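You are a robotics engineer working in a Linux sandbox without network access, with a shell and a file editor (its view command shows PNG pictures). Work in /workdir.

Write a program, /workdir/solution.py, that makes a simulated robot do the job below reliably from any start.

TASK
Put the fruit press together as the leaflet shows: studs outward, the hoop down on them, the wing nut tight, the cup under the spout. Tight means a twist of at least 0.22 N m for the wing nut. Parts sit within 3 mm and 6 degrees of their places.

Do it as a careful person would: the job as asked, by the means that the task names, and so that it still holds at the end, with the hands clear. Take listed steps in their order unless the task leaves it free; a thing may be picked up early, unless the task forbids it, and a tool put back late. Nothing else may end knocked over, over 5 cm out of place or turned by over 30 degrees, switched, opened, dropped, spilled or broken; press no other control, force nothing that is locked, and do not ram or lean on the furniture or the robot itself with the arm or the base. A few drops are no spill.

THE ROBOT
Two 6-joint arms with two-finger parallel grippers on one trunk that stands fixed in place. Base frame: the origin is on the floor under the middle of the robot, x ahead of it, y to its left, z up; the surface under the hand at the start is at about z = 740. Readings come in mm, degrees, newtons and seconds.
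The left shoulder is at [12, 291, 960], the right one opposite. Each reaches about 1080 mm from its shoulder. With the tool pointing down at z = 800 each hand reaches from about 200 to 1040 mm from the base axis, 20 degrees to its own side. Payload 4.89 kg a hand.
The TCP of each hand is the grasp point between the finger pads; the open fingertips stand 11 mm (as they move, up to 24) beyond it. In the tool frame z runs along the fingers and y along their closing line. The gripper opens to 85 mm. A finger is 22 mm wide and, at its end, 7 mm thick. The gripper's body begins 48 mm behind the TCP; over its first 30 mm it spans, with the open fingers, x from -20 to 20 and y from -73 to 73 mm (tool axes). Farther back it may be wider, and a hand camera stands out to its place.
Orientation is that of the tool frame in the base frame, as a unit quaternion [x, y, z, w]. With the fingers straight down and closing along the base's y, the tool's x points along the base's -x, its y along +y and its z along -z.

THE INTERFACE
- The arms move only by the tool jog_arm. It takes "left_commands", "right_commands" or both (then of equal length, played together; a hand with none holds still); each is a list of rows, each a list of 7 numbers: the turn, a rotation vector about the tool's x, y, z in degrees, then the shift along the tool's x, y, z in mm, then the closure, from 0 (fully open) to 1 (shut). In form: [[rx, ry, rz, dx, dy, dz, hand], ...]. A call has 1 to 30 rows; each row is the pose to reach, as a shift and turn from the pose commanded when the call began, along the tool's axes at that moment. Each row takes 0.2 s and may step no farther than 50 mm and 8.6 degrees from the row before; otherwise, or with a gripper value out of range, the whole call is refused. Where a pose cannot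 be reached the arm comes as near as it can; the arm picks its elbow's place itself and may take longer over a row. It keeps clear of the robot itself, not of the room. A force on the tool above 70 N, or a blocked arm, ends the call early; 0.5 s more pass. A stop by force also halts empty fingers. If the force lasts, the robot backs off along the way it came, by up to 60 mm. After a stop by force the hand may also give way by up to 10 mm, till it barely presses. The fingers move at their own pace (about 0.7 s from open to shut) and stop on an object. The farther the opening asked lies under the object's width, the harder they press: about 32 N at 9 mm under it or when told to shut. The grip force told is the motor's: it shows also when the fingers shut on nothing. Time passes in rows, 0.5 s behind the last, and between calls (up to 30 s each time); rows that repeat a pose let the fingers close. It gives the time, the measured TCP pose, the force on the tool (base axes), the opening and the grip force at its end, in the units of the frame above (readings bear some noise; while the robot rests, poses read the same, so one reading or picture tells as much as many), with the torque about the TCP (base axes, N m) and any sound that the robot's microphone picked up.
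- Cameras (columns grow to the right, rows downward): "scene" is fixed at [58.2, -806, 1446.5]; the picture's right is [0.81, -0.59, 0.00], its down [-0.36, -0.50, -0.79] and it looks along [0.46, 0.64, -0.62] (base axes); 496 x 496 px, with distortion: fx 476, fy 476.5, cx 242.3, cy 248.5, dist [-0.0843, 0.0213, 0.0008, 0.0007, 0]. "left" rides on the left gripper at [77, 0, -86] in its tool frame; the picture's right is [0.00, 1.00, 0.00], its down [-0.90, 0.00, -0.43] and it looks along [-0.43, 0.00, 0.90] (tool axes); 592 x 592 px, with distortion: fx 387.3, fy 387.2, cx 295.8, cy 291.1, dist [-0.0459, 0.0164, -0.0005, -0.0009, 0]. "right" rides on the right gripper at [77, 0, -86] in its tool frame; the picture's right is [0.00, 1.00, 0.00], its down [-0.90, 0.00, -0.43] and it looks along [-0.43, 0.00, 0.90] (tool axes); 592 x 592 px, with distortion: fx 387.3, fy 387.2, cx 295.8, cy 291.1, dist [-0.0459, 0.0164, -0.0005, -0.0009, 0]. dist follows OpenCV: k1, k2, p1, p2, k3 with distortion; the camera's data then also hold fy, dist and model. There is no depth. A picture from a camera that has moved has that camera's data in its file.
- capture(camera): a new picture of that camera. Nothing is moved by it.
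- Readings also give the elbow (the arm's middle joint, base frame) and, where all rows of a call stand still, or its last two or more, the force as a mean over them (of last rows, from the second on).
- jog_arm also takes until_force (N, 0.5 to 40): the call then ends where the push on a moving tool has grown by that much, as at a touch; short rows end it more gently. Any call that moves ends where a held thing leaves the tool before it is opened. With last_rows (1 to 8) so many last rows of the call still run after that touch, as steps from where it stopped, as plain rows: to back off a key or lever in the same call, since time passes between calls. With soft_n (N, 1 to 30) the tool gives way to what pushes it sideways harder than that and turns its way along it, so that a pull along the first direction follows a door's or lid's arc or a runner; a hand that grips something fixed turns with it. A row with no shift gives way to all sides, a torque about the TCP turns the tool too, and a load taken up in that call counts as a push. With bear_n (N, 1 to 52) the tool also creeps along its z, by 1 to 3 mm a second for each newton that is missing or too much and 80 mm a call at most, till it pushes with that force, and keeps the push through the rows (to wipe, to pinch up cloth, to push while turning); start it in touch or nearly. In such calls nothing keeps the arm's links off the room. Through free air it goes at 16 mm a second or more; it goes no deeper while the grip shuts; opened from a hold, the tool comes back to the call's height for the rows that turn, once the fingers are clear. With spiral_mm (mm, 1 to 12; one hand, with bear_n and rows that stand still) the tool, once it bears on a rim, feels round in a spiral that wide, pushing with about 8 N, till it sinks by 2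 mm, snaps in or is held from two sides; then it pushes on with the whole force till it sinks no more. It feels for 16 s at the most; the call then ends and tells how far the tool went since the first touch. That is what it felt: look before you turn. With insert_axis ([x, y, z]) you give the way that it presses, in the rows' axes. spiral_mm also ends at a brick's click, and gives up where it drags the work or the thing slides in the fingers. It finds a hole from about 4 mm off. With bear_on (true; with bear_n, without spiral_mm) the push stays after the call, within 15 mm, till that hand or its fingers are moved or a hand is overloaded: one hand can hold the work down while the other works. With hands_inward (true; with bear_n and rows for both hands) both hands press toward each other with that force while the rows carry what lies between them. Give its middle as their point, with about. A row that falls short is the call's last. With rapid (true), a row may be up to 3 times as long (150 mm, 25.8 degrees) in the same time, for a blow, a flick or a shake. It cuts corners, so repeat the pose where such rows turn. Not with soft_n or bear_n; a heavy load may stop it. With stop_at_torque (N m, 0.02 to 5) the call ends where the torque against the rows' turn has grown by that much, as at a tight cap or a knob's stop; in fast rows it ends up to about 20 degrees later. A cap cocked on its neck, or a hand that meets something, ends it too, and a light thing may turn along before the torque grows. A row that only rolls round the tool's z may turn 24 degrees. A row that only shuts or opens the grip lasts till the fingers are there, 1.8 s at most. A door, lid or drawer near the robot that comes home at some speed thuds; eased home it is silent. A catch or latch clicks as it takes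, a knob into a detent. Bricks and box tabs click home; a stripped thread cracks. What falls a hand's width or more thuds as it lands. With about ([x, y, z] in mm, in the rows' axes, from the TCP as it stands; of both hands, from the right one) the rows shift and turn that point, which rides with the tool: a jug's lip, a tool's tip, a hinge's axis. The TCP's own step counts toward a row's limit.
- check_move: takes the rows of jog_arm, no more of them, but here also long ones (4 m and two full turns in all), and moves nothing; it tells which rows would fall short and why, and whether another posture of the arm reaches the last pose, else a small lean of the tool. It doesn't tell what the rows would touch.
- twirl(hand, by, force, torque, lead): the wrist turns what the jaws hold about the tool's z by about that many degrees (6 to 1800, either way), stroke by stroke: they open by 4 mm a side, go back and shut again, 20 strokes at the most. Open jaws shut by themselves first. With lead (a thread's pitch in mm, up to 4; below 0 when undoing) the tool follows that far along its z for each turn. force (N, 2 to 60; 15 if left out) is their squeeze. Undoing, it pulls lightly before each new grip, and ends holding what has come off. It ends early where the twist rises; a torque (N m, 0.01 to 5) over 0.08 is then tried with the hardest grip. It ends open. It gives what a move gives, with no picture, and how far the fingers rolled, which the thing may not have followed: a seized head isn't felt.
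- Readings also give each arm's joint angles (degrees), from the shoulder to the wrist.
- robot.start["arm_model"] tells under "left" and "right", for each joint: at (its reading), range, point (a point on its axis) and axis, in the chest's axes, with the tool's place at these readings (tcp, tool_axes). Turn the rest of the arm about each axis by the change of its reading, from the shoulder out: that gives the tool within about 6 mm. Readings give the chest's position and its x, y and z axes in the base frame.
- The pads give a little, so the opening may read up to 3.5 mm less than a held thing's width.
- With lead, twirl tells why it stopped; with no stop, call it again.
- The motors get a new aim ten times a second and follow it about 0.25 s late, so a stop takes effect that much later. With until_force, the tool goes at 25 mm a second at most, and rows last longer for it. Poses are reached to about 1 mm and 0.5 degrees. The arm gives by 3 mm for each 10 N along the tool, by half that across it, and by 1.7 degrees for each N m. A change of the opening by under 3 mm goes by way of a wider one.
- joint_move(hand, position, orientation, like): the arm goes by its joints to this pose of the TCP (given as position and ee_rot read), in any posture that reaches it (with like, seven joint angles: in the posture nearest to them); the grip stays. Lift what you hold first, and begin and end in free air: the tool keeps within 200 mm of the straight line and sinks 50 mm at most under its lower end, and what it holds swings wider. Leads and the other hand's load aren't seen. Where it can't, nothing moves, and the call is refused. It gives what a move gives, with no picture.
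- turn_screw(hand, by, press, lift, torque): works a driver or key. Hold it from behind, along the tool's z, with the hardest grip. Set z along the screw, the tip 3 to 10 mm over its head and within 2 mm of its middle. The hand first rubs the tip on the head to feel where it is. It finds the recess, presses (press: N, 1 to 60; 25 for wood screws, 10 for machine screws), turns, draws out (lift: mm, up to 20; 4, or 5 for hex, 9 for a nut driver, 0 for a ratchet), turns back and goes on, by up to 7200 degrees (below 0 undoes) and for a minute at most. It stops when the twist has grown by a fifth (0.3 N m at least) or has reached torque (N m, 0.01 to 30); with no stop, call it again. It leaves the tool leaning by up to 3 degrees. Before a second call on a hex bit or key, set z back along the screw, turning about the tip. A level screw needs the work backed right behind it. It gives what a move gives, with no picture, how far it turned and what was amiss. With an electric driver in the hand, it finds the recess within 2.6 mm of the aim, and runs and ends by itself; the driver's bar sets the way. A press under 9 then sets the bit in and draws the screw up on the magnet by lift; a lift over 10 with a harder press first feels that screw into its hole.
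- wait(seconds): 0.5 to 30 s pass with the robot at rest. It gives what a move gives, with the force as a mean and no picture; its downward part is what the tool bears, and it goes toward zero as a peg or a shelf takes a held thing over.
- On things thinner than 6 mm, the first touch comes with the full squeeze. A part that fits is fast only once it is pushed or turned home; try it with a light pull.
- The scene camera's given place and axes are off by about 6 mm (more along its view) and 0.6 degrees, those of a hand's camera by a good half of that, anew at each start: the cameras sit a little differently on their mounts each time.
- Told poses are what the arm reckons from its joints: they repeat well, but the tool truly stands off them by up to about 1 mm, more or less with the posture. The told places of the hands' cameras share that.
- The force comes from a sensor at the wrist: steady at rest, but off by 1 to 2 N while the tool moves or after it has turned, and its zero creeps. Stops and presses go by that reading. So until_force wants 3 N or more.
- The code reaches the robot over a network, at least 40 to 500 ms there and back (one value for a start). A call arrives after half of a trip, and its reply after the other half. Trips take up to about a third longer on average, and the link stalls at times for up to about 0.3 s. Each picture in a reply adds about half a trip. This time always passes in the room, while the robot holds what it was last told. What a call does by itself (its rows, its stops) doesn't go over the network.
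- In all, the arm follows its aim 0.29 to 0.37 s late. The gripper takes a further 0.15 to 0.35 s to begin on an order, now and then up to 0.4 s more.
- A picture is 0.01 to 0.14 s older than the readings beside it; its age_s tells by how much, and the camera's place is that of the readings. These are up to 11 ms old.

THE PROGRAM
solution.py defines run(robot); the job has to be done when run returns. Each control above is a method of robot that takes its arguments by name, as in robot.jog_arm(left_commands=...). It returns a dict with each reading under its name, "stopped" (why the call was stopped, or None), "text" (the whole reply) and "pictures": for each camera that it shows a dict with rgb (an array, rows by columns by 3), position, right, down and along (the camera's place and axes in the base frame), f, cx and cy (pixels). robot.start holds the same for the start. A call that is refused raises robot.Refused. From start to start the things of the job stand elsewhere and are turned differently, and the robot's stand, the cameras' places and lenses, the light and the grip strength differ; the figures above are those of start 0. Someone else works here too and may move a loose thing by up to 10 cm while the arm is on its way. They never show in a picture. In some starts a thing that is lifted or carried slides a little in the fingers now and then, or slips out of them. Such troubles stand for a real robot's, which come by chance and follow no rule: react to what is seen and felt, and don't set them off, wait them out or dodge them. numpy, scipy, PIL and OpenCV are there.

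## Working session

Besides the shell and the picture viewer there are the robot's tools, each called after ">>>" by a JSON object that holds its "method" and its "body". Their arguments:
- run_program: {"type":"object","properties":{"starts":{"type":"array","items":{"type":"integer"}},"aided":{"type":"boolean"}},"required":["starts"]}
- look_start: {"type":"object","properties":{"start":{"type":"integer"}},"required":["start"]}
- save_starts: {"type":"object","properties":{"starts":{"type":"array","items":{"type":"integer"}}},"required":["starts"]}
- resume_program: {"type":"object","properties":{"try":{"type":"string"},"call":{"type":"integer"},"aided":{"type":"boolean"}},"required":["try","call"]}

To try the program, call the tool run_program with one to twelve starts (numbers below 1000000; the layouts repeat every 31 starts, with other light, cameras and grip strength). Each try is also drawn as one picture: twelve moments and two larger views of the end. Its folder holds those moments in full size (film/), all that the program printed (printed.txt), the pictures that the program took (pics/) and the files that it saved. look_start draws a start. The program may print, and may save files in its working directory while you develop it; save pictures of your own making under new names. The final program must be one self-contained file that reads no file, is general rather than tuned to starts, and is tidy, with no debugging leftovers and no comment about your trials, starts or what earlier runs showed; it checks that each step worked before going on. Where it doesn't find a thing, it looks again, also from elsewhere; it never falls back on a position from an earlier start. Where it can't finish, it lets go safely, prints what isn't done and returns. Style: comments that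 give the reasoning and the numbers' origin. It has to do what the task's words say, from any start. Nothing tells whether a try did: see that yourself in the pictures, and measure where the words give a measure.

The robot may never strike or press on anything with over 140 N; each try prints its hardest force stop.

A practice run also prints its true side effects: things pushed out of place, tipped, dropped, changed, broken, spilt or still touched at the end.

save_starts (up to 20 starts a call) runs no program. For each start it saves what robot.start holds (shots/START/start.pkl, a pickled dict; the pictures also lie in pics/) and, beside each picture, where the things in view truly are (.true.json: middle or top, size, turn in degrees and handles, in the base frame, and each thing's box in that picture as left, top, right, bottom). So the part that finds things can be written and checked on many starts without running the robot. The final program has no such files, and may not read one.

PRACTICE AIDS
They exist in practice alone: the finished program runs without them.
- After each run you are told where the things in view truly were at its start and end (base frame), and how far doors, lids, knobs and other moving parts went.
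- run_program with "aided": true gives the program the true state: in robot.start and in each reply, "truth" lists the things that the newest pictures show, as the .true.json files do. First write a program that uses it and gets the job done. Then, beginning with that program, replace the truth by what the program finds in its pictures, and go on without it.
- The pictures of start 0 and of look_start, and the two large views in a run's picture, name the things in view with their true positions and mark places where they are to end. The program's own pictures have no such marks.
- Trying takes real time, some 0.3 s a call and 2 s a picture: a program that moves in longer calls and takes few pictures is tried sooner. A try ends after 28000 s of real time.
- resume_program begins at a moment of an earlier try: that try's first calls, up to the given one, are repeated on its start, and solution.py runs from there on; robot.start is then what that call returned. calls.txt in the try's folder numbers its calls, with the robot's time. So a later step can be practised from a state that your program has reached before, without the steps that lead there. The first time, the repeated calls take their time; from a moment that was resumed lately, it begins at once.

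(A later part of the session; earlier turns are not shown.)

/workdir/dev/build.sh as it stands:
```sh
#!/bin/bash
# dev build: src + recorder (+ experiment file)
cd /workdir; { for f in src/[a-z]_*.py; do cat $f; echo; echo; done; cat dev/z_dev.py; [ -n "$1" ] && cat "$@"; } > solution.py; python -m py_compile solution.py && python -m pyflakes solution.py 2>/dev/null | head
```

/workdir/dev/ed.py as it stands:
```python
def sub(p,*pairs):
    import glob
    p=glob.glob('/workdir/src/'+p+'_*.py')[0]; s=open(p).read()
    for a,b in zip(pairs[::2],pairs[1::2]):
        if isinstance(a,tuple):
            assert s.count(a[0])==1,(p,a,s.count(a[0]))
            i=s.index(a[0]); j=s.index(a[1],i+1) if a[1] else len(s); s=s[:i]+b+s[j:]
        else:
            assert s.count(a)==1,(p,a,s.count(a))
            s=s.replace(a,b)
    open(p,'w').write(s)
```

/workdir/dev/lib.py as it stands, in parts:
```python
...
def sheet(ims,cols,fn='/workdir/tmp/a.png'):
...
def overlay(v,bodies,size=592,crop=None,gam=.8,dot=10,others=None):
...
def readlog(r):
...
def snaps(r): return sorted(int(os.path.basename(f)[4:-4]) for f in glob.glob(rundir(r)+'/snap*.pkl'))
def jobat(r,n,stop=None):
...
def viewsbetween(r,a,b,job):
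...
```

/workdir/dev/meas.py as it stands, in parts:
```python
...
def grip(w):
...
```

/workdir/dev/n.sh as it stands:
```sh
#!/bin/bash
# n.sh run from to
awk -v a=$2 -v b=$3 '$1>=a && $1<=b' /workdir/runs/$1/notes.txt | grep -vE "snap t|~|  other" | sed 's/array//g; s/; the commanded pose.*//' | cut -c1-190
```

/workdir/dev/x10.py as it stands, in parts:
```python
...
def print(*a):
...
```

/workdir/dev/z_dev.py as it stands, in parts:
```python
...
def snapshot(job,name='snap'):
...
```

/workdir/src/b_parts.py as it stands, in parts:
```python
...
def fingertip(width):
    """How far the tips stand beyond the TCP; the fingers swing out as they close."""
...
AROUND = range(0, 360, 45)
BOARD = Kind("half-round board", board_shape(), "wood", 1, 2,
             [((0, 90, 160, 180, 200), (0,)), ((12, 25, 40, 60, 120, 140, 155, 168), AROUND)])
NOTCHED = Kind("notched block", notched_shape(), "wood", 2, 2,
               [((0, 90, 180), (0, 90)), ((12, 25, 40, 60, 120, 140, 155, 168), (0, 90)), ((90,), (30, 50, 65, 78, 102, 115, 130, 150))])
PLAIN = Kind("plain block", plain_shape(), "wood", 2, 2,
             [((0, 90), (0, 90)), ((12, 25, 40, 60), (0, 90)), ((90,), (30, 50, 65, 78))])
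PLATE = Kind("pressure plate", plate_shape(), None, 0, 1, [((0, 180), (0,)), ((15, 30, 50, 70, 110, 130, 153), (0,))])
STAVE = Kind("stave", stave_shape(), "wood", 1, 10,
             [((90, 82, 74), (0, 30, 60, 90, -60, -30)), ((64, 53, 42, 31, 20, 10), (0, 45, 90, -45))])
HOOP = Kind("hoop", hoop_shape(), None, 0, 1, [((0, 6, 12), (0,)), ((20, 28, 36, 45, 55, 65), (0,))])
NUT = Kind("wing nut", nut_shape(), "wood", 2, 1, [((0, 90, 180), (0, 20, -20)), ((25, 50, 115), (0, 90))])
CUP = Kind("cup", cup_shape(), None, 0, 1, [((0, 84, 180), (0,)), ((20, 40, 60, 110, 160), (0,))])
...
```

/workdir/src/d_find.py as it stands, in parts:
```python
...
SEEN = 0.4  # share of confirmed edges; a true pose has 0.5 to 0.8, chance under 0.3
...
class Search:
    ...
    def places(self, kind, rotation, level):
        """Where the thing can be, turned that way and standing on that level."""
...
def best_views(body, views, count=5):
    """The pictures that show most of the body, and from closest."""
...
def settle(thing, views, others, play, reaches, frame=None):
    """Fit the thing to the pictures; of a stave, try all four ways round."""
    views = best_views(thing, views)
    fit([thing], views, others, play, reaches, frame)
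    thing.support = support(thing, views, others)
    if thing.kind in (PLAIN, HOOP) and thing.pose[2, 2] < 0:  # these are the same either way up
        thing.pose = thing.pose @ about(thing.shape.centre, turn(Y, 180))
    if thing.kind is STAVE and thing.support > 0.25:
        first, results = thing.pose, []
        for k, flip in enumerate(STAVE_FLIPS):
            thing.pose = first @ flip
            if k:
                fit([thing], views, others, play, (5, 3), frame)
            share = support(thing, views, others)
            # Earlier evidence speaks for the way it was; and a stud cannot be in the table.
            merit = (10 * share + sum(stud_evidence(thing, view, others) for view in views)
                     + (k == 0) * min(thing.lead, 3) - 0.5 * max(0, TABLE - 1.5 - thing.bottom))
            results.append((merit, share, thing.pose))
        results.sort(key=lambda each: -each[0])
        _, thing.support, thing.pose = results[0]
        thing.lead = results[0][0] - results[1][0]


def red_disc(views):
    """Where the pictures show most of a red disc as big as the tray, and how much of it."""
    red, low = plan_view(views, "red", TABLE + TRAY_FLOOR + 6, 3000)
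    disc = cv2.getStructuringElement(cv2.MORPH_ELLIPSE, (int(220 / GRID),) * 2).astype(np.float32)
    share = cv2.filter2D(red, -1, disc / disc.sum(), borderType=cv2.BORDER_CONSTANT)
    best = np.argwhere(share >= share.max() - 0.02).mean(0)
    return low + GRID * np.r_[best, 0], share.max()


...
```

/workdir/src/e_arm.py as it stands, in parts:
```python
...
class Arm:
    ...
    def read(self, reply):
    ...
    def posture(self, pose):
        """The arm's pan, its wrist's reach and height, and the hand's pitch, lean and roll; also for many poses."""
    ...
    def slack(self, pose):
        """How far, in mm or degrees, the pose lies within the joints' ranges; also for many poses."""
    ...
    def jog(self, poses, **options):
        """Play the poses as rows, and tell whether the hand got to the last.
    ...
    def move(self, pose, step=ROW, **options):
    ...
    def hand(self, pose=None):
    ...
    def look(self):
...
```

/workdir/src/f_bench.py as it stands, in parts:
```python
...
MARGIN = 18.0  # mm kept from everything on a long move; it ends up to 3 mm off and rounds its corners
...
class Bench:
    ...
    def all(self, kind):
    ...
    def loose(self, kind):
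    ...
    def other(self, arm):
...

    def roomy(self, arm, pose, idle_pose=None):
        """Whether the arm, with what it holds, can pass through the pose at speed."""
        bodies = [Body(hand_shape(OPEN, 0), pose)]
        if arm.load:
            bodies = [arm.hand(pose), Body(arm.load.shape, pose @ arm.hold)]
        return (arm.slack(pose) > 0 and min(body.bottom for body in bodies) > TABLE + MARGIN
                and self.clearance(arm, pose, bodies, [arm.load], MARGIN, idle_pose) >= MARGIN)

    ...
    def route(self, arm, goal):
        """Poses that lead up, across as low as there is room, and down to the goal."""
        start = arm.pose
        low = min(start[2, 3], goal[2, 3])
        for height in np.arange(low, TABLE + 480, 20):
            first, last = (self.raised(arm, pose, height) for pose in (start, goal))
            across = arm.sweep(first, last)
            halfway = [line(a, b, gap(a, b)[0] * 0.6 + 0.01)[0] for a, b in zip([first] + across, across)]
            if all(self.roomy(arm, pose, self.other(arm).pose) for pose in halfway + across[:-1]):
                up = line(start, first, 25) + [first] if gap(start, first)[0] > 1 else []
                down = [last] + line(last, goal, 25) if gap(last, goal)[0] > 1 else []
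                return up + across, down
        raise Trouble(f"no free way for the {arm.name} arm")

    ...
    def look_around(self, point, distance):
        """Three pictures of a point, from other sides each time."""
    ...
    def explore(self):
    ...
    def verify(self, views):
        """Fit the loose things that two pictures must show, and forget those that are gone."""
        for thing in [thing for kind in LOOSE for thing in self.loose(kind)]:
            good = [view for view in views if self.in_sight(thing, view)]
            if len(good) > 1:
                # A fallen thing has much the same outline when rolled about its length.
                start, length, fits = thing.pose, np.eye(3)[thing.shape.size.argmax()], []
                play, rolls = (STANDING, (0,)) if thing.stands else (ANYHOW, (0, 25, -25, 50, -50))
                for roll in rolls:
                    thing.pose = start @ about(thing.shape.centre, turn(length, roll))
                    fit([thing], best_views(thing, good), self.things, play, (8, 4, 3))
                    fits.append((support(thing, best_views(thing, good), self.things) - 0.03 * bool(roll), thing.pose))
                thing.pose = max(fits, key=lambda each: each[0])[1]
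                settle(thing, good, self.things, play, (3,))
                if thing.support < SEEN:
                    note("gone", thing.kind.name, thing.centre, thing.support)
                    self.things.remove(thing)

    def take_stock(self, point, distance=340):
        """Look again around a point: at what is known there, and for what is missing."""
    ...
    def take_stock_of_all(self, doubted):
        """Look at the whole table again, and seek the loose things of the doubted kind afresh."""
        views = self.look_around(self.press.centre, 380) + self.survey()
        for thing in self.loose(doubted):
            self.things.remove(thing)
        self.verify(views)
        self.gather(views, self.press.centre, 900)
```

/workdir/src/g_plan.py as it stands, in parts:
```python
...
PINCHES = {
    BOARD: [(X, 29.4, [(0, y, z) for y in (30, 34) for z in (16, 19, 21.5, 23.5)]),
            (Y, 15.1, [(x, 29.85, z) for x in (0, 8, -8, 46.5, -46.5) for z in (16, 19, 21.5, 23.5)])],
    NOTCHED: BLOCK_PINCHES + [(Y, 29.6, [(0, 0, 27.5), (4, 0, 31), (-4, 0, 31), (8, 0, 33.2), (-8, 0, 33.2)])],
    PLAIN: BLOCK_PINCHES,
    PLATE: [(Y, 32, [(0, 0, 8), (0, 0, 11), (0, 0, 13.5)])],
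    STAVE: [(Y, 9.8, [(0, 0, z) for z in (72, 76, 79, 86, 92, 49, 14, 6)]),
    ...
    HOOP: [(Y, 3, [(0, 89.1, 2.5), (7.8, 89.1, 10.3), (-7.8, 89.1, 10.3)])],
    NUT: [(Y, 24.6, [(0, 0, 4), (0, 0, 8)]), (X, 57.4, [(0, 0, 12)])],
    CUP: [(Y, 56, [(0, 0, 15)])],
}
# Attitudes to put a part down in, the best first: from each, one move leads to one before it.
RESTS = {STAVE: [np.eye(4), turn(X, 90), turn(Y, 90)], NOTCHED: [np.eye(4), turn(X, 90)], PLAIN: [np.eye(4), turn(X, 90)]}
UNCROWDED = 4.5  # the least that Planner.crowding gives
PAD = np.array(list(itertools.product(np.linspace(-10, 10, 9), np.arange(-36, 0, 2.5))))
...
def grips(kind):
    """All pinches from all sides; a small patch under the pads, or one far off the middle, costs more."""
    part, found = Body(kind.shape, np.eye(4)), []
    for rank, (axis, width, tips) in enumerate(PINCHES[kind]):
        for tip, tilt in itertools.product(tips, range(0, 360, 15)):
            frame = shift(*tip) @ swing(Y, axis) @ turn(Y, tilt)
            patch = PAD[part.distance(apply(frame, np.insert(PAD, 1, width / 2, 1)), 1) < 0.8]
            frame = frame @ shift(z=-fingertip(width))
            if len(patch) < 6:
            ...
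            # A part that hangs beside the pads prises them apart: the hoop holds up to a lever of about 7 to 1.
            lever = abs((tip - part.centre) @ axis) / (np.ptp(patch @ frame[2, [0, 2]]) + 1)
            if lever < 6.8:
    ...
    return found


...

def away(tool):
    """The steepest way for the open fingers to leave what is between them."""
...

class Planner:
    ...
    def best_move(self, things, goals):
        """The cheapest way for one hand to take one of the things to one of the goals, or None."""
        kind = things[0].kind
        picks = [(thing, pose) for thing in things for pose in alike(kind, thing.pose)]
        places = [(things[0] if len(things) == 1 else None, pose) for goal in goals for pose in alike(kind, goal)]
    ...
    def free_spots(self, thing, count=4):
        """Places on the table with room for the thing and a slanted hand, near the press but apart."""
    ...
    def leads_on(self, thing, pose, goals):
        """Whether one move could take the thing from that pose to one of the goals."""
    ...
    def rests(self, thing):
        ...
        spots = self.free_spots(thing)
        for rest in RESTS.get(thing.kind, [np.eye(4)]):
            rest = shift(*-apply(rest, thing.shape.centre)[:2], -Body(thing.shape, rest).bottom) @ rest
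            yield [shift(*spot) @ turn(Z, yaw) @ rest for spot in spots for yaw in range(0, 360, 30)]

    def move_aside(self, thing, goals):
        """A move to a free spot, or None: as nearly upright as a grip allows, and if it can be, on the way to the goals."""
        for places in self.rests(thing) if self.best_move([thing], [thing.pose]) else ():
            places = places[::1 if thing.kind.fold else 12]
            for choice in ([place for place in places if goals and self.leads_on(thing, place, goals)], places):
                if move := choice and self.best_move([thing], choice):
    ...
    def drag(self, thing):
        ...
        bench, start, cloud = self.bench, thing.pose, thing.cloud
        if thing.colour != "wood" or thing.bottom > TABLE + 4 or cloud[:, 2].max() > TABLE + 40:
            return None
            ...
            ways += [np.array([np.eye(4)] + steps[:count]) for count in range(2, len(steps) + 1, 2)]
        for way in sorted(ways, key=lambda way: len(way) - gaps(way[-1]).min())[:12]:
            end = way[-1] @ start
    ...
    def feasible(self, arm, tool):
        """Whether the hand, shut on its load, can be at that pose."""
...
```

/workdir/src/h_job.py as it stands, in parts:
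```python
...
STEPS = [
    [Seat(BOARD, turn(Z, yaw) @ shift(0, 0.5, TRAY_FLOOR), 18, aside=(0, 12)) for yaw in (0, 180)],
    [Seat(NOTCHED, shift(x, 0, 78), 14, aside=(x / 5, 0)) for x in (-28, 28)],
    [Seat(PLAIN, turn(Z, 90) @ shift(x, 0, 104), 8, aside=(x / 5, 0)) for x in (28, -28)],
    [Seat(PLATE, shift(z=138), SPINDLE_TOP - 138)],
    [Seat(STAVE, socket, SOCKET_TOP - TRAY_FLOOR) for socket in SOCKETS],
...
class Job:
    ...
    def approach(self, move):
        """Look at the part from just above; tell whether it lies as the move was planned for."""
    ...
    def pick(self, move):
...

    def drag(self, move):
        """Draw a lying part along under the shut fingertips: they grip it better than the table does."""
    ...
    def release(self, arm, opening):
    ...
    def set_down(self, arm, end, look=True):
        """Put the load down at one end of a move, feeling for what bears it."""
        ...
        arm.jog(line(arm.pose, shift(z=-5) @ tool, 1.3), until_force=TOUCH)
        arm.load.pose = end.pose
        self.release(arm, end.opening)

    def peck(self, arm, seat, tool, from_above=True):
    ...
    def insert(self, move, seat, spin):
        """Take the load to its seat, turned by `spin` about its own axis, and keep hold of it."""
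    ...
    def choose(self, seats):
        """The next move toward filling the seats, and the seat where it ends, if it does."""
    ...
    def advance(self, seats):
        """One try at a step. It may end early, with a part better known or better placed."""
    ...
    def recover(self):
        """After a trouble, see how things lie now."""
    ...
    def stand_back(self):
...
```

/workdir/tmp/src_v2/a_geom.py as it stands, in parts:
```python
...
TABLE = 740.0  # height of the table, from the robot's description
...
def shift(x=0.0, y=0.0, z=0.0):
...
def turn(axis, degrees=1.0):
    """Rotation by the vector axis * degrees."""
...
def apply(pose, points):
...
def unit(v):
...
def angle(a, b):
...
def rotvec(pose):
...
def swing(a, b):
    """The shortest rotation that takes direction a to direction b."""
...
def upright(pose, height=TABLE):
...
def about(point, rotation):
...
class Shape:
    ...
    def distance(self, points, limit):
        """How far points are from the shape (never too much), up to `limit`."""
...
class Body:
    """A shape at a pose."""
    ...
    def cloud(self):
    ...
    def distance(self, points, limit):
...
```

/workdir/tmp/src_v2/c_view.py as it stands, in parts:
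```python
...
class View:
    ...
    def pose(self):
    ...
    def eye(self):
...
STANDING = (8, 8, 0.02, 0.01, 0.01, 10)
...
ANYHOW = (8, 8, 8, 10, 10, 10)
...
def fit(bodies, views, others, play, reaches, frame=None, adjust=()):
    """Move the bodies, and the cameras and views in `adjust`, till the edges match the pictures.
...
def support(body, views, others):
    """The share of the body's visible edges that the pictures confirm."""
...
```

```bash
cd /workdir; for d in runs/031_*; do echo "== ${d##*start} $(tail -1 $d/notes.txt)"; grep -E "DROP|TROUBLE|no move|gone|gather|EXC|REFUSED|aside" $d/notes.txt | grep -v "TROUBLE drop" | sed 's/array//g; s/missing \[\]//; s/[(),]//g; s/\. / /g; s/  */ /g; s/half-round //; s/pressure //; s/ block//; s/wing //' | tr -d "'" | tail -n +2 | cut -c1-110 | uniq -f1 | tr '\n' ';' | cut -c1-2000; echo; done
```

```text
== 1100 248 END real 3195 cpu 1703 clock 665
71 DROP board 3 16 [-216.5 135.6 127];77 gather [board [ 626 -307 754.] [-0 0 1.] 0.66] ;105 DROP board 11 11 [0.8 46.6 158.6];111 gone stave [581.7 -112.8 789] 0.05;111 gather [board [ 589 -175 760.] [ 0 0.7 -0.7] 0.81 stave [602 -37 748.] [0 1 0.] 0.66] ;111 no move board;147 gather [board [ 588 -174 762.] [ 0 0.7 -0.7] 0.72] ;147 no move board;183 gather [] missing [board 1];183 no move board;215 gather [board [ 588 -175 763.] [ 0 0.7 -0.7] 0.79] ;215 no move board;247 gather [] missing [board 1];

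== 1103 826 END real 3338 cpu 529 clock 2028
73 DROP board 7 19 [346.8 -54.8 217.5];81 gather [board [ 463 -117 754.] [ 0 -0 1.] 0.71] ;111 DROP notched 3 12 [228.4 140.9 124.6];119 gather [notched [622 -7 757.] [ 0 -0 1.] 0.76] ;171 DROP plain 6 17 [292.4 4.2 197.6];179 gather [plain [ 554 -101 752.] [-1 0 0.] 0.81] ;214 aside [483.1 -256.5 794] [0 -1 0];256 DROP plate 9 14 [-39.5 -186.8 230.3];263 gather [plate [340 267 749.] [ 0 -0 1.] 0.76] ;400 DROP stave 6 16 [-170.2 116.3 258.2];406 gather [stave [632 400 789.] [-0 -0 1.] 0.74] ;490 DROP hoop 5 25 [-222.3 106.7 158.2];496 gather [hoop [672 529 748.] [ 0 -0 1.] 0.74] ;523 DROP nut 15 22 [68 -90.9 212.3];530 gather [nut [392 141 754.] [-0 -0 1.] 0.68] ;548 gone nut [354.7 156.2 754.5] 0.02;548 gather [nut [377 146 754.] [-0 -0 1.] 0.61] ;748 DROP cup 16 19 [188.4 -42.7 130.1];756 gather [cup [434 21 771.] [ 0.1 -0.2 -1 ] 0.44] ;756 no move cup;794 gather [cup [434 27 766.] [-0 0.6 0.8] 0.8] ;

== 1118 801 END real 2783 cpu 516 clock 2060
45 TROUBLE the board is not where it was;51 gather [board [ 361 -444 754.] [ 0 -0 1.] 0.57] ;60 DROP board 9 25 [467.7 -221.8 241.7];66 gather [board [ 330 -438 754.] [0 0 1.] 0.59] ;173 DROP plain 3 19 [425.4 -8.4 127.1];179 gather [plain [ 608 -404 757.] [-0 -0 1.] 0.72] ;207 DROP plate 3 15 [-38.8 -192.9 119.2];213 gather [plate [425 60 749.] [ 0 -0 1.] 0.76] ;221 TROUBLE the left arm stopped short: stopped in row 7 left hand: the held thing left the tool; the commande;227 gather [plate [425 58 749.] [-0 -0 1.] 0.73] ;326 DROP stave 8 27 [-440.3 -205.9 302.3];332 gather [stave [444 512 748.] [-0.1 1 0 ] 0.78] ;415 DROP stave 17 18 [-90.1 -56.2 279.3];421 gather [stave [489 147 748.] [ 0.2 -1 0.1] 0.77] ;487 TROUBLE the stave is not where it was;495 gather [stave [497 154 746.] [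 0.1 -1 0.1] 0.77] ;525 aside [420.7 -397.3 740] [0 0 1];528 DROP stave 14 26 [-30.1 -79.4 258.1];538 gather [stave [547 213 752.] [ 0.1 -1 -0.2] 0.82] ;554 aside [690.9 -325 740] [0 0 1];592 DROP hoop 14 17 [-184.2 -9 224.1];598 gather [hoop [646 214 748.] [ 0 -0 1.] 0.46] ;627 DROP nut 8 18 [60 -187 207.4];633 gather [nut [496 -18 763.] [ 0 0.2 -1 ] 0.53] ;633 no move nut;671 gather [nut [495 -17 772.] [ 0 -0.3 0.9] 0.42] ;687 TROUBLE the fingers missed the nut;722 TROUBLE the nut is not where it was;730 gather [] missing [nut 1];730 no move nut;767 gather [] missing [nut 1];767 no move nut;800 gather [nut [495 -18 771.] [-0 -0.2 1 ] 0.41] ;

== 1119 948 END real 3881 cpu 766 clock 2437
72 TROUBLE the right arm stopped short: stopped in row 8 right hand: the held thing left the tool; the command;78 gather [board [ 572 -377 754.] [ 0 -0 1.] 0.76] ;106 DROP notched 9 16 [234.3 10.2 245];112 gone plain [812.1 -385.4 757] 0.17;112 gather [plain [ 802 -406 757.] [0 0 1.] 0.77 notched block [ 778 -338 752.] [ 1 -0 0.] 0.72] ;144 aside [578.9 -425 794] [0 -1 0];148 TROUBLE the notched has shifted in the hand;169 aside [578.9 -425 794] [0 1 0];245 DROP plate 10 21 [-51.3 -170 230.3];253 gather [plate [610 27 749.] [-0 -0 1.] 0.74] ;286 DROP stave 12 42 [-121.3 -209.7 272.4];294 gather [stave [622 68 748.] [-0 -1 0.1] 0.87] ;346 DROP stave 14 16 [-21.2 25 296.3];354 gather [stave [804 117 750.] [-0.3 -1 0.1] 0.78] ;389 DROP stave 7 20 [-461.7 -203.8 221.8];396 gather [stave [586 451 789.] [ 0 -0 1.] 0.61] ;422 DROP stave 17 42 [-410.6 -131 294.8];428 gather [stave [708 457 748.] [ 0 -1 0.1] 0.82] ;458 TROUBLE the stave is not where it was;465 gather [stave [668 450 750.] [-0.3 0.9 0 ] 0.62] ;474 DROP stave 4 24 [-411.6 -106.7 207.5];481 gather [stave [704 378 789.] [-0 -0 1.] 0.62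] ;577 aside [736.9 -350 740] [0 0 1];595 TROUBLE the right arm stopped short: stopped in row 10 right hand: the held thing left the tool; the comma;601 gather [stave [ 740 -350 789.] [0 0 1.] 0.79] ;611 TROUBLE the right arm stopped short: stopped in row 8 right hand: the held thing left the tool; the comman;617 gather [stave [ 742 -172 805.] [-0 0 1.] 0.8] ;661 aside [588.5 27.7 740] [0 0 1];701 DROP hoop 5 16 [-338.5 -19.8 158.5];707 gather [hoop [863 254 748.] [0 0 1.] 0.75] ;734 DROP nut 10 15 [39.3 -185.5 208.5];740 gather [nut [527 -75 754.] [-0 0 1.] 0.71] ;920 DROP cup 10 13 [199 -72.7 132.1];926 gather [cup [ 645 -237 757.] [ 0 -0 1.] 0.78] ;

== 1120 512 END real 2278 cpu 477 clock 1297
96 DROP notched 16 18 [115.7 -65.3 167.1];102 gather [notched [ 701 -196 758.] [ 0 0 -1.] 0.69] ;134 aside [585.1 -491.5 794] [0 -1 0];136 DROP notched 17 20 [483 -159.8 167.2];142 gather [notched [ 665 -274 752.] [ 1 -0 -0.] 0.66] ;156 aside [608.4 -485.3 794] [0 -1 0];253 TROUBLE the plain does not sit right;299 DROP plain 5 19 [441 60.4 178.7];305 gather [plain [ 871 -341 753.] [ 1 -0 0.] 0.75] ;320 aside [649.9 -383 794] [0 -1 0];364 DROP plate 13 13 [0.4 0.9 218.8];370 gather [plate [639 78 750.] [ 0.1 -0 -1 ] 0.82] ;370 no move plate;409 gather [plate [639 79 751.] [ 0.1 -0 -1 ] 0.7] ;409 no move plate;445 gather [plate [639 78 751.] [ 0.1 0 -1 ] 0.74] ;445 no move plate;478 gather [plate [639 78 751.] [ 0.1 -0 -1 ] 0.74] ;478 no move plate;511 gather [plate [639 78 752.] [ 0.1 -0 -1 ] 0.73] ;

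== 1121 905 END real 3339 cpu 414 clock 2220
52 DROP board 7 20 [355.2 -118.4 217.4];58 gather [board [ 501 -441 754.] [0 0 1.] 0.77] ;86 DROP board 5 32 [351.9 -222.6 173.7];92 gather [board [ 410 -429 754.] [-0 -0 1.] 0.77] ;141 DROP notched 13 13 [32.5 44.5 184.8];147 gather [notched [ 576 -209 773.] [-0 0 1.] 0.79] ;181 DROP plain 13 19 [281.9 32.6 180.8];187 gather [plain [ 615 -373 752.] [1 0 0.] 0.86] ;194 TROUBLE the fingers missed the plain;203 gone plain [446.3 -595.4 757] 0.02;203 gather [plain [ 487 -643 757.] [-0 0 1.] 0.8] ;235 aside [433.1 -568.5 794] [0 -1 0];277 DROP plate 14 29 [-67.3 -227.8 195.7];284 gather [plate [435 -11 749.] [ 0 -0 1.] 0.82] ;313 DROP stave 7 18 [-147.4 -282.4 275.9];321 gather [stave [388 72 789.] [0 0 1.] 0.8] ;428 DROP stave 5 15 [-286.3 -187.5 216.8];435 gone stave [381.7 194.4 789] 0.21;435 gather [stave [369 195 789.] [0 0 1.] 0.77 stave [467 280 752.] [-0.2 -1 -0 ] 0.56] ;465 DROP stave 3 18 [-208.2 -292.5 190.5];473 gather [stave [379 127 789.] [0 0 1.] 0.82] ;532 no move stave;569 gather [stave [447 202 767.] [ 0 -1 -0.] 0.79] ;602 TROUBLE a part is stuck in the rack;623 aside [618.7 150.7 740] [0 0 1];660 DROP hoop 13 18 [-279.4 6.2 227.1];666 gather [hoop [769 271 748.] [0 0 1.] 0.84] ;696 DROP nut 17 29 [57.2 -106 210.8];702 gather [nut [480 -91 754.] [ 0 -0 1.] 0.71] ;876 DROP cup 15 15 [178.7 -1.3 133.6];882 gather [cup [ 667 -326 757.] [0 0 1.] 0.76] ;

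== 1125 331 END real 1096 cpu 126 clock 760
51 DROP board 12 19 [246.4 -52.7 239.2];57 gather [board [ 463 -237 754.] [ 0 -0 1.] 0.73] ;184 DROP plate 14 14 [0.8 1.3 219.6];190 gather [plate [414 126 749.] [-0 -0 -1.] 0.78] ;190 no move plate;228 gather [plate [414 127 750.] [-0 -0 -1.] 0.75] ;228 no move plate;264 gather [plate [414 127 750.] [ 0 -0 -1.] 0.79] ;264 no move plate;297 gather [plate [414 127 750.] [-0 0 -1.] 0.75] ;297 no move plate;330 gather [plate [414 127 750.] [ 0 -0 -1.] 0.81] ;

== 1127 298 END real 2234 cpu 712 clock 803
88 TROUBLE the right arm stopped short: stopped in row 10 right hand: the held thing left the tool; the comman;94 gather [notched [602 -76 757.] [ 0 -0 -1.] 0.79] ;129 aside [658.4 -360.3 794] [0 -1 0];131 DROP notched 10 20 [-242.4 -12.3 146.6];137 gather [notched [599 -76 757.] [ 0 -0 -1.] 0.85] ;152 aside [658.4 -360.3 794] [0 1 0];191 DROP plain 7 17 [-306.6 -86.2 179.9];197 gather [plain [ 721 -176 757.] [0 0 1.] 0.82] ;266 DROP plain 17 18 [-59.6 15.3 240.1];272 gather [plain [ 600 -162 752.] [1 0 0.] 0.82] ;286 aside [549.9 -283 794] [0 -1 0];298 TROUBLE no free way for the right arm;

== 1130 395 END real 1421 cpu 234 clock 904
55 DROP board 7 19 [245.3 -259.7 217.6];63 gather [board [ 564 -205 754.] [-0 0 1.] 0.7] ;134 DROP notched 12 22 [278.3 90.2 244.9];140 gather [notched [ 939 -337 751.] [ 1 0 -0.] 0.75] ;154 aside [614.6 -333.5 794] [0 -1 0];193 DROP plain 3 20 [500.1 10.5 130.6];199 gather [plain [ 822 -419 757.] [ 0 -0 1.] 0.81] ;247 DROP plate 15 18 [-19.1 -62 217.6];253 gather [plate [644 92 750.] [ 0.1 -0 -1 ] 0.8] ;253 no move plate;292 gather [plate [645 92 750.] [ 0.1 -0 -1 ] 0.78] ;292 no move plate;328 gather [plate [645 92 750.] [ 0.1 -0 -1 ] 0.7] ;328 no move plate;361 gather [plate [644 92 750.] [ 0.1 -0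 -1 ] 0.7] ;361 no move plate;394 gather [plate [645 92 750.] [ 0.1 -0 -1 ] 0.79] ;
```

```bash
cd /workdir; dev/n.sh 031_start1127 280 300; cat > tmp/t.py <<'EOF'
exec(open('/workdir/dev/lib.py').read())
ims=[]
r='031_start1118'; job=jobat(r,633); b=job.bench; n=b.all(NUT)[0]
ims+=[overlay(v,[n],350,(*n.centre,50),others=b.things) for v in viewsbetween(r,672,684,job)[:4]]
r='031_start1100'; job=jobat(r,111); b=job.bench; n=b.loose(BOARD)[0]
ims+=[overlay(v,[n],350,(*n.centre,130),others=b.things) for v in viewsbetween(r,106,111,job)[:3]]
sheet(ims,4)
r='031_start1127'; L=readlog(r); job=jobat(r,298); b=job.bench; a=b.arms[1]
print(snaps(r)[-3:],a.pose,a.posture(a.pose),a.slack(a.pose))
EOF
python tmp/t.py && echo ok
```

```text
281 pick right plain block 34 tilt 45 [-0.4 0.7] 0.86 0.00
285   width 33.90 34
286   aside [549.9 -283 794] [0 -1 0]
289   load [-0.2 0 -0.5 0 -0.1 0] 0.76 0.76 
298 pick right plain block 24 tilt 60 [-0.2 -34.1] 0.80 0.00
298 TROUBLE no free way for the right arm
298 TROUBLE no free way for the right arm
298 TROUBLE no free way for the right arm
298 TROUBLE no free way for the right arm
298 TROUBLE no free way for the right arm
298 TROUBLE no free way for the right arm
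298 TROUBLE no free way for the right arm
298 TROUBLE no free way for the right arm
298 TROUBLE no free way for the right arm
298 TROUBLE no free way for the right arm
298 TROUBLE no free way for the right arm
298 END real 2234 cpu 712 clock 803
[278, 294, 298] [[  -0.      1.     -0.    550.2 ]
 [   0.5     0.      0.87 -324.66]
 [   0.87   -0.     -0.5   894.48]
 [   0.      0.      0.      1.  ]] [-28.52 408.78 119.6   39.69  49.45 -42.51] 25.54804011154212
ok
```

View /workdir/tmp/a.png

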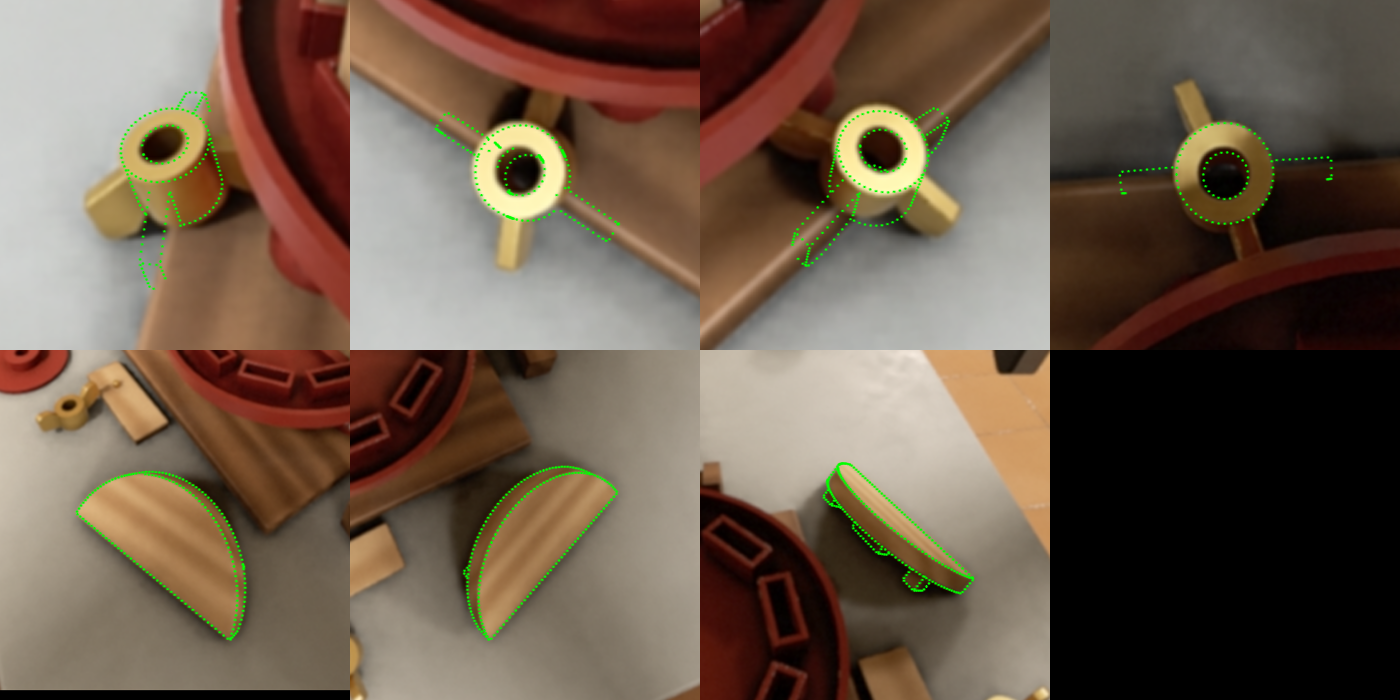

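```bash
cd /workdir; cat > tmp/e.py <<'EOF'
exec(open('dev/ed.py').read())
sub('d', 'thing.pose[2, 2] < 0:  # these', 'thing.pose[2, 2] < -0.1:  # these')
sub('b', '[((0, 90, 160, 180, 200), (0,)),', '[((0, 90, 137, 180, 204), (0,)),',
 '[((0, 90, 180), (0, 20, -20)), ((25, 50, 115), (0, 90))]', '[((0, 90, 139, 180), (0, 20, -20)), ((20, 40, 65, 115, 148, 165), AROUND[:4])]')
sub('f',
 '''    def roomy(self, arm, pose, idle_pose=None):''', '''    def roomy(self, arm, pose, idle_pose=None, margin=MARGIN):''',
 '[arm.load], MARGIN, idle_pose) >= MARGIN)', '[arm.load], margin, idle_pose) >= margin)',
 '''        low = min(start[2, 3], goal[2, 3])
        for height in np.arange(low, TABLE + 480, 20):
''', '''        heights = np.arange(min(start[2, 3], goal[2, 3]), TABLE + 480, 20)
        # Beside a wall or the trunk no height leaves the full margin; then a high way must do with less.
        for height, margin in [(each, MARGIN) for each in heights] + [(each, 1) for each in heights[:-8:-1]]:
''',
 'self.other(arm).pose) for pose in halfway', 'self.other(arm).pose, margin) for pose in halfway',
 ('                # A fallen thing has much the same outline', '                if thing.support < SEEN:\n                    note("gone"'),
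 '''                if not thing.stands:
                    reconsider(thing, good, self.things)
                settle(thing, good, self.things, STANDING if thing.stands else ANYHOW, (8, 4, 3))
''',
 '''        for thing in self.loose(doubted):
            self.things.remove(thing)
''', '''        for thing in [thing for thing in self.loose(doubted) if not thing.stands]:
            views += self.look_around(thing.centre, 300)
        self.things = [thing for thing in self.things if thing not in self.loose(doubted)]
''')
sub('d', 'def red_disc(views):', '''def reconsider(thing, views, others):
    """Try the poses that a fallen thing is easily taken for: it rolled about its length, or the nut spun or flipped."""
    start, views, fits = thing.pose, best_views(thing, views), []
    changes = [about(thing.shape.centre, turn(np.eye(3)[thing.shape.size.argmax()], roll)) for roll in (0, 25, -25, 50, -50, 180)]
    if thing.kind is NUT:
        changes = [about(10.3 * Z, turn(Z, spin) @ turn(X, flip)) for flip in (0, 180) for spin in range(0, 180, 20)]
    for change in changes:
        thing.pose = start @ change
        fit([thing], views, others, ANYHOW, (8, 4, 3))
        fits.append((support(thing, views, others) - 0.03 * bool(fits), thing.pose))
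    thing.pose = max(fits, key=lambda each: each[0])[1]


def red_disc(views):''')
sub('g',
 '''for x in (0, 8, -8, 46.5, -46.5) for z in (16, 19, 21.5, 23.5)])],''',
 '''for x in (0, 8, -8, 46.5, -46.5) for z in (16, 19, 21.5, 23.5)]),
            (Y, 61.8, [(x, 37.9, z) for x in (0, 10, -10) for z in (3, 8, 14)]),
            (Z, 13.8, [(0, 42, 6.9), (0, 50, 6.9)])],''',
 '''(0, 0, 13.5)])],''', '''(0, 0, 13.5)]),
            (Y, 80, [(x, 0, z) for x in (0, 9, -9) for z in (-3, 6.5, 10)])],''',
 '''(X, 57.4, [(0, 0, 12)])],''', '''
          (X, 57.4, [(0, y, z) for y in (0, 6, -6) for z in (12, 18, 25)])],''',
 '(0, 0, 8)]), \n', '(0, 0, 8), (0, 0, 15)]),\n',
 'CUP: [(Y, 56, [(0, 0, 15)])],', 'CUP: [(Y, 56, [(0, 0, 15)]), (Y, 55, [(0, 0, 25), (8, 0, 23), (-8, 0, 23)])],',
 ('RESTS = {', 'UNCROWDED = '), '''# A hand can turn a part by 115 degrees at most; one that then still leans is lowered on its edge.
RESTS = {
    BOARD: [turn(X, 90), turn(Y, 35), turn(Y, -35), turn(Y, 65), turn(Y, -65), turn(Y, 180)],
    NOTCHED: [turn(X, 90)],
    PLAIN: [turn(X, 90)],
    PLATE: [turn(Y, 35), turn(Y, 65), turn(Y, 180)],
    STAVE: [turn(X, 90), turn(Y, 90)],
    NUT: [turn(X, 25), turn(X, 90), turn(X, 139), turn(X, 180)],
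    CUP: [turn(Y, 83), turn(Y, 180)],
}
''',
 'for rest in RESTS.get(thing.kind, [np.eye(4)]):', 'for rest in [np.eye(4)] + RESTS.get(thing.kind, []):',
 '''            yield [shift(*spot) @ turn(Z, yaw) @ rest for spot in spots for yaw in range(0, 360, 30)]
''', '''            turns = range(0, 360, 30) if thing.kind.fold or abs(rest[2, 2]) < 0.99 else (0,)
            yield [shift(*spot) @ turn(Z, yaw) @ rest for spot in spots for yaw in turns]
''',
 '''            places = places[::1 if thing.kind.fold else 12]
''', '')
sub('h', '''        arm.load.pose = end.pose
        self.release(arm, end.opening)
''', '''        arm.load.pose, arm.load.studied = end.pose, False
        if 10 < angle(end.pose[:3, 2], Z) < 75:
            self.lay_flat(arm)
        self.release(arm, end.opening)

    def lay_flat(self, arm):
        """Lower a part that leans on its edge as far as the fingers can go: it swivels between the pads."""
        part, start = arm.load, arm.pose
        heights = part.cloud[:, 2]
        edge = part.cloud[heights < heights.min() + 0.3].mean(0)
        pinch = apply(start, (fingertip(arm.width) - 8) * Z)
        falling, rising = rotvec(swing(part.pose[:3, 2], Z)), rotvec(swing(start[:3, 2], -Z))
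        poses = (shift(*apply(about(edge, turn(falling, k)), pinch) - pinch) @ about(pinch, turn(rising, k / 2)) @ start
                 for k in np.linspace(0, 1, 20))
        poses = list(itertools.takewhile(lambda pose: arm.hand(pose).bottom > TABLE + 1.5 and self.planner.feasible(arm, pose), poses))
        if abs(unit(falling) @ start[:3, 1]) > 0.9:  # else it lies on the lower finger, and slides off that
            arm.jog(poses, until_force=20)
        part.pose = upright(about(edge, turn(falling)) @ start @ arm.hold)
''')
EOF
python tmp/e.py; cat > tmp/flip.py <<'EOF'
exec(open('/workdir/dev/lib.py').read())
note=lambda *a:None
def chain(job,thing,seats):
    out=[]
    for k in range(5):
        t=time.time(); move,seat=job.choose(seats)
        if not move: out.append('NONE %.0fs'%(time.time()-t)); break
        th=move.pick.thing
        out.append('%s%s w%g %.0f/%.0f -> %s c%.0f %.0fs'%('' if th is thing else th.kind.name+' ',move.arm.name[0],move.grip.width,angle((move.pick.pose@move.grip.frame)[:3,2],-Z),angle((move.place.pose@move.grip.frame)[:3,2],-Z),'SEAT' if seat else '%.0f'%angle(move.place.pose[:3,2],Z),move.cost,time.time()-t))
        if seat and th is thing: break
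        th.seat=seat
        th.pose=upright(move.place.pose) if 10<angle(move.place.pose[:3,2],Z)<75 else move.place.pose
    return ' | '.join(out)
if __name__=='__main__':
  print({k.name:len(grips(k)) for k in PINCHES})
  for r,n,kind,rests in (('031_start1120',370,PLATE,[None,turn(X,153)]),('031_start1125',190,PLATE,[None]),('031_start1130',253,PLATE,[None]),('031_start1100',111,BOARD,[None,turn(X,180),turn(X,204),turn(X,90)]),
      ('031_start1121',702,NUT,[turn(X,180),turn(X,139),turn(X,90),turn(X,90)@turn(Z,20)]),('031_start1121',882,CUP,[turn(X,180),turn(X,83)])):
    for rest in rests:
        job=jobat(r,n); thing=job.bench.loose(kind)[0]
        if rest is not None:
            rest=turn(Z,40)@rest; thing.pose=shift(*(thing.centre-apply(rest,thing.shape.centre))[:2],TABLE-Body(thing.shape,rest).bottom)@rest
        print(r[-4:],kind.name,'%.0f'%angle(thing.pose[:3,2],Z),chain(job,thing,next(filter(None,map(job.vacant,STEPS[-1:] if kind is CUP else STEPS)))),flush=True)
EOF
python tmp/flip.py
```

```text
{'half-round board': 450, 'notched block': 724, 'plain block': 692, 'pressure plate': 272, 'stave': 1160, 'hoop': 22, 'wing nut': 416, 'cup': 104}
1120 pressure plate 176 r w80 4/0 -> 180 c34 81s | r w80 60/55 -> 65 c67 65s | r w32 0/0 -> SEAT c29 0s
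1120 pressure plate 153 r w80 17/15 -> 180 c47 84s | r w80 60/55 -> 65 c67 56s | r w32 0/0 -> SEAT c29 0s
1125 pressure plate 180 l w80 60/55 -> 65 c76 50s | l w32 0/0 -> SEAT c26 0s
1130 pressure plate 175 l w80 5/0 -> 180 c31 29s | l w80 60/55 -> 65 c72 26s | l w32 0/0 -> SEAT c26 0s
1100 half-round board 137 NONE 0s
1100 half-round board 180 r w61.8 60/55 -> 65 c73 19s | r w29.4 0/0 -> SEAT c24 0s
1100 half-round board 156 r w61.8 24/0 -> 180 c42 33s | l w61.8 60/55 -> 65 c82 19s | r w29.4 0/0 -> SEAT c26 0s
1100 half-round board 90 r w29.4 45/45 -> SEAT c50 0s
1121 wing nut 180 r w57.4 30/60 -> 90 c58 39s | r w57.4 45/45 -> SEAT c55 0s
1121 wing nut 139 r w57.4 11/60 -> 90 c50 40s | r w57.4 45/45 -> SEAT c55 0s
Still running in the background as job /tmp/bash_jobs.1000/ec9c8fe18bc0 (pid 12615).
```

```bash
cd /workdir; kill -- -$(cat /tmp/bash_jobs.1000/ec9c8fe18bc0/pid); cat > tmp/e.py <<'EOF'
exec(open('dev/ed.py').read())
sub('g','lever = abs((tip - part.centre) @ axis) /','lever = abs((tip - part.centre)[:2] @ axis[:2]) /',
 ('            for choice in ([place for place in places if goals', '    def drag'), '''            if move := self.best_move([thing], places):
                if not goals or leans(move.place.pose) or self.leads_on(thing, move.place.pose, goals):
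                    return move
                return self.best_move([thing], [place for place in places if self.leads_on(thing, place, goals)]) or move
        return None

''',
 '''        kind = things[0].kind
''','''        if not goals:
            return None
        kind = things[0].kind
''',
 'def away(tool):', '''def leans(pose):
    return 10 < angle(pose[:3, 2], Z) < 75


def away(tool):''')
sub('h','if 10 < angle(end.pose[:3, 2], Z) < 75:','if leans(end.pose):')
EOF
python tmp/e.py; OMP_NUM_THREADS=1 timeout 570 python tmp/flip.py
```

```text
{'half-round board': 474, 'notched block': 724, 'plain block': 692, 'pressure plate': 272, 'stave': 1160, 'hoop': 22, 'wing nut': 416, 'cup': 104}
1120 pressure plate 176 r w80 4/0 -> 180 c34 16s | r w80 60/55 -> 65 c67 1s | r w32 0/0 -> SEAT c29 0s
1120 pressure plate 153 r w80 17/15 -> 180 c47 29s | r w80 60/55 -> 65 c67 1s | r w32 0/0 -> SEAT c29 0s
1125 pressure plate 180 l w80 60/55 -> 65 c76 5s | l w32 0/0 -> SEAT c26 0s
1130 pressure plate 175 l w80 5/0 -> 180 c31 5s | l w80 60/55 -> 65 c72 2s | l w32 0/0 -> SEAT c26 0s
1100 half-round board 137 NONE 1s
1100 half-round board 180 r w61.8 60/55 -> 65 c73 0s | r w29.4 0/0 -> SEAT c24 0s
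1100 half-round board 156 r w61.8 24/0 -> 180 c42 0s | l w61.8 60/55 -> 65 c79 0s | l w29.4 0/0 -> SEAT c26 0s
1100 half-round board 90 r w29.4 45/45 -> SEAT c50 0s
1121 wing nut 180 r w57.4 30/60 -> 90 c58 1s | r w57.4 45/45 -> SEAT c55 0s
1121 wing nut 139 r w57.4 11/60 -> 90 c50 2s | r w57.4 45/45 -> SEAT c55 0s
1121 wing nut 90 r w57.4 15/15 -> 90 c33 16s | r w57.4 30/60 -> SEAT c59 0s
1121 wing nut 90 NONE 0s
1121 cup 180 r w55 60/37 -> 83 c58 2s | r w55 53/30 -> SEAT c48 1s
1121 cup 83 r w55 53/30 -> SEAT c47 2s
```

```bash
cd /workdir; cat > tmp/e.py <<'EOF'
exec(open('dev/ed.py').read())
sub('g','''for y in (0, 6, -6) for z in (12, 18, 25)])],''','''for y in (0, 6, -6) for z in (12, 18, 25)]),
          # On its side the nut rolls by 19 degrees, till a wing meets the table.
          *((apply(turn(Z, roll), X), 56, apply(turn(Z, roll), [(0, y, z) for y in (4.8, -4.8, 7.5, -7.5) for z in (13, 23)]))
            for roll in (19, -19))],''',
 '''            patch = PAD[part.distance(apply(frame, np.insert(PAD, 1, width / 2, 1)), 1) < 0.8]
''','''            patch = min((PAD[part.distance(apply(frame, np.insert(PAD, 1, y, 1)), 1) < 0.8] for y in (width / 2, -width / 2)), key=len)
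''',
 'NUT: [turn(X, 25),', 'NUT: [turn(X, 30),',
 'cloud[:, 2].max() > TABLE + 40', 'cloud[:, 2].max() > TABLE + 55')
EOF
python tmp/e.py; cat > tmp/t.py <<'EOF'
exec(open('tmp/flip.py').read().split("if __name__")[0])
print({k.name:len(grips(k)) for k in PINCHES})
for r,n,kind,rests in (('031_start1100',111,BOARD,[None]+[turn(Z,y)@turn(X,137) for y in (0,90,180,270)]),
      ('031_start1121',702,NUT,[turn(Z,y)@turn(X,90)@turn(Z,s) for y,s in ((0,19),(90,-19),(180,17),(270,-21))])):
    for rest in rests:
        job=jobat(r,n); thing=job.bench.loose(kind)[0]
        if rest is not None:
            rest=turn(Z,40)@rest; thing.pose=shift(*(thing.centre-apply(rest,thing.shape.centre))[:2],TABLE-Body(thing.shape,rest).bottom)@rest
        print(r[-4:],kind.name,'%.0f'%angle(thing.pose[:3,2],Z),thing.bottom,thing.cloud[:,2].max().round(),chain(job,thing,next(filter(None,map(job.vacant,STEPS[-1:] if kind is CUP else STEPS)))),flush=True)
EOF
OMP_NUM_THREADS=1 timeout 570 python tmp/t.py
```

```text
{'half-round board': 474, 'notched block': 724, 'plain block': 692, 'pressure plate': 272, 'stave': 1160, 'hoop': 22, 'wing nut': 504, 'cup': 104}
1100 half-round board 137 738.6362641154516 791.0 NONE 6s
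1100 half-round board 137 740.0 792.0 r w13.8 47/0 -> 90 c48 0s | r w29.4 45/45 -> SEAT c48 0s
1100 half-round board 137 740.0 792.0 r w0 0/0 -> 137 c2 4s | r w13.8 61/45 -> 90 c73 1s | r w29.4 60/30 -> SEAT c48 0s
1100 half-round board 137 740.0 792.0 r w13.8 47/0 -> 90 c48 0s | r w29.4 45/45 -> SEAT c48 0s
1100 half-round board 137 740.0 792.0 r w13.8 47/0 -> 90 c47 0s | r w29.4 45/45 -> SEAT c48 0s
1121 wing nut 90 740.0 765.0 r w56 0/62 -> 30 c100 1s | r w24.6 0/0 -> SEAT c26 1s
1121 wing nut 90 740.0 765.0 l w56 0/62 -> 30 c77 1s | l w24.6 0/0 -> SEAT c29 1s
1121 wing nut 90 740.0 765.0 r w56 2/62 -> 30 c77 0s | r w24.6 0/0 -> SEAT c26 1s
1121 wing nut 90 740.0 766.0 r w56 2/62 -> 30 c70 0s | r w24.6 0/0 -> SEAT c26 1s
```

```bash
cd /workdir; cat > tmp/e.py <<'EOF'
exec(open('dev/ed.py').read())
sub('g','NUT: [turn(X, 30),', 'NUT: [turn(X, 20), turn(X, 36),', '.min())[:12]:', '.min()):')
EOF
python tmp/e.py; cat > dev/x11.py <<'EOF'
# practice only: lay parts upside down, then let the program set them upright again
def experiment(robot):
    job=Job(robot); b=job.bench; P=job.planner; b.explore(); snapshot(job)
    rng=np.random.default_rng(int(abs(b.middle[0])*1000))
    def put(thing,rest):
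        rest=shift(*-apply(rest,thing.shape.centre)[:2],-Body(thing.shape,rest).bottom)@rest
        for k in range(3):
            job.move=m=P.best_move([thing],[shift(*s)@turn(Z,y)@rest for s in P.free_spots(thing) for y in range(0,360,30)])
            if not m: note('cannot put',thing.kind.name); return
            if job.approach(m): break
        job.pick(m); job.set_down(m.arm,m.place); b.things.remove(thing); b.take_stock(thing.centre)
    plan=[(PLATE,[turn(Y,110)]),(NUT,[turn(X,rng.choice([95,115]))]+[turn(X,170)]*int(rng.random()<.4)),(CUP,[turn(Y,83),turn(Y,178)]),(BOARD,[turn(Y,112)])]
    for kind,rests in plan:
        seats=[s for ss in STEPS for s in ss if s.kind is kind][:1]
        try:
            for rest in rests: snapshot(job); put(b.all(kind)[0],rest)
        except (Trouble,IndexError) as t: note('TROUBLE in put',t); job.recover()
        note('START',kind.name)
        def choose(seats):
            for t in b.loose(kind):
                if not t.stands: return P.move_aside(t,[]) or P.drag(t),None
            return None,None
        job.choose=choose; n=0
        while n<12:
            try:
                snapshot(job)
                if sum(t.stands for t in b.loose(kind))==kind.count:
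                    b.take_stock(job.focus,260)
                    if sum(t.stands for t in b.loose(kind))==kind.count: note('UPRIGHT',kind.name); break
                n+=2*(job.advance(seats) or .5)
            except Trouble as t: note('TROUBLE',t); job.recover(); n+=1
    job.stand_back()
_lf=Job.lay_flat
def _lf2(s,arm):
    z=arm.pose[2,3]; _lf(s,arm); note('  layflat',arm.pose[2,3]-z,arm.stopped,arm.force); arm.look()
Job.lay_flat=_lf2
EOF
dev/build.sh dev/x11.py
```

```text
(no output)
```

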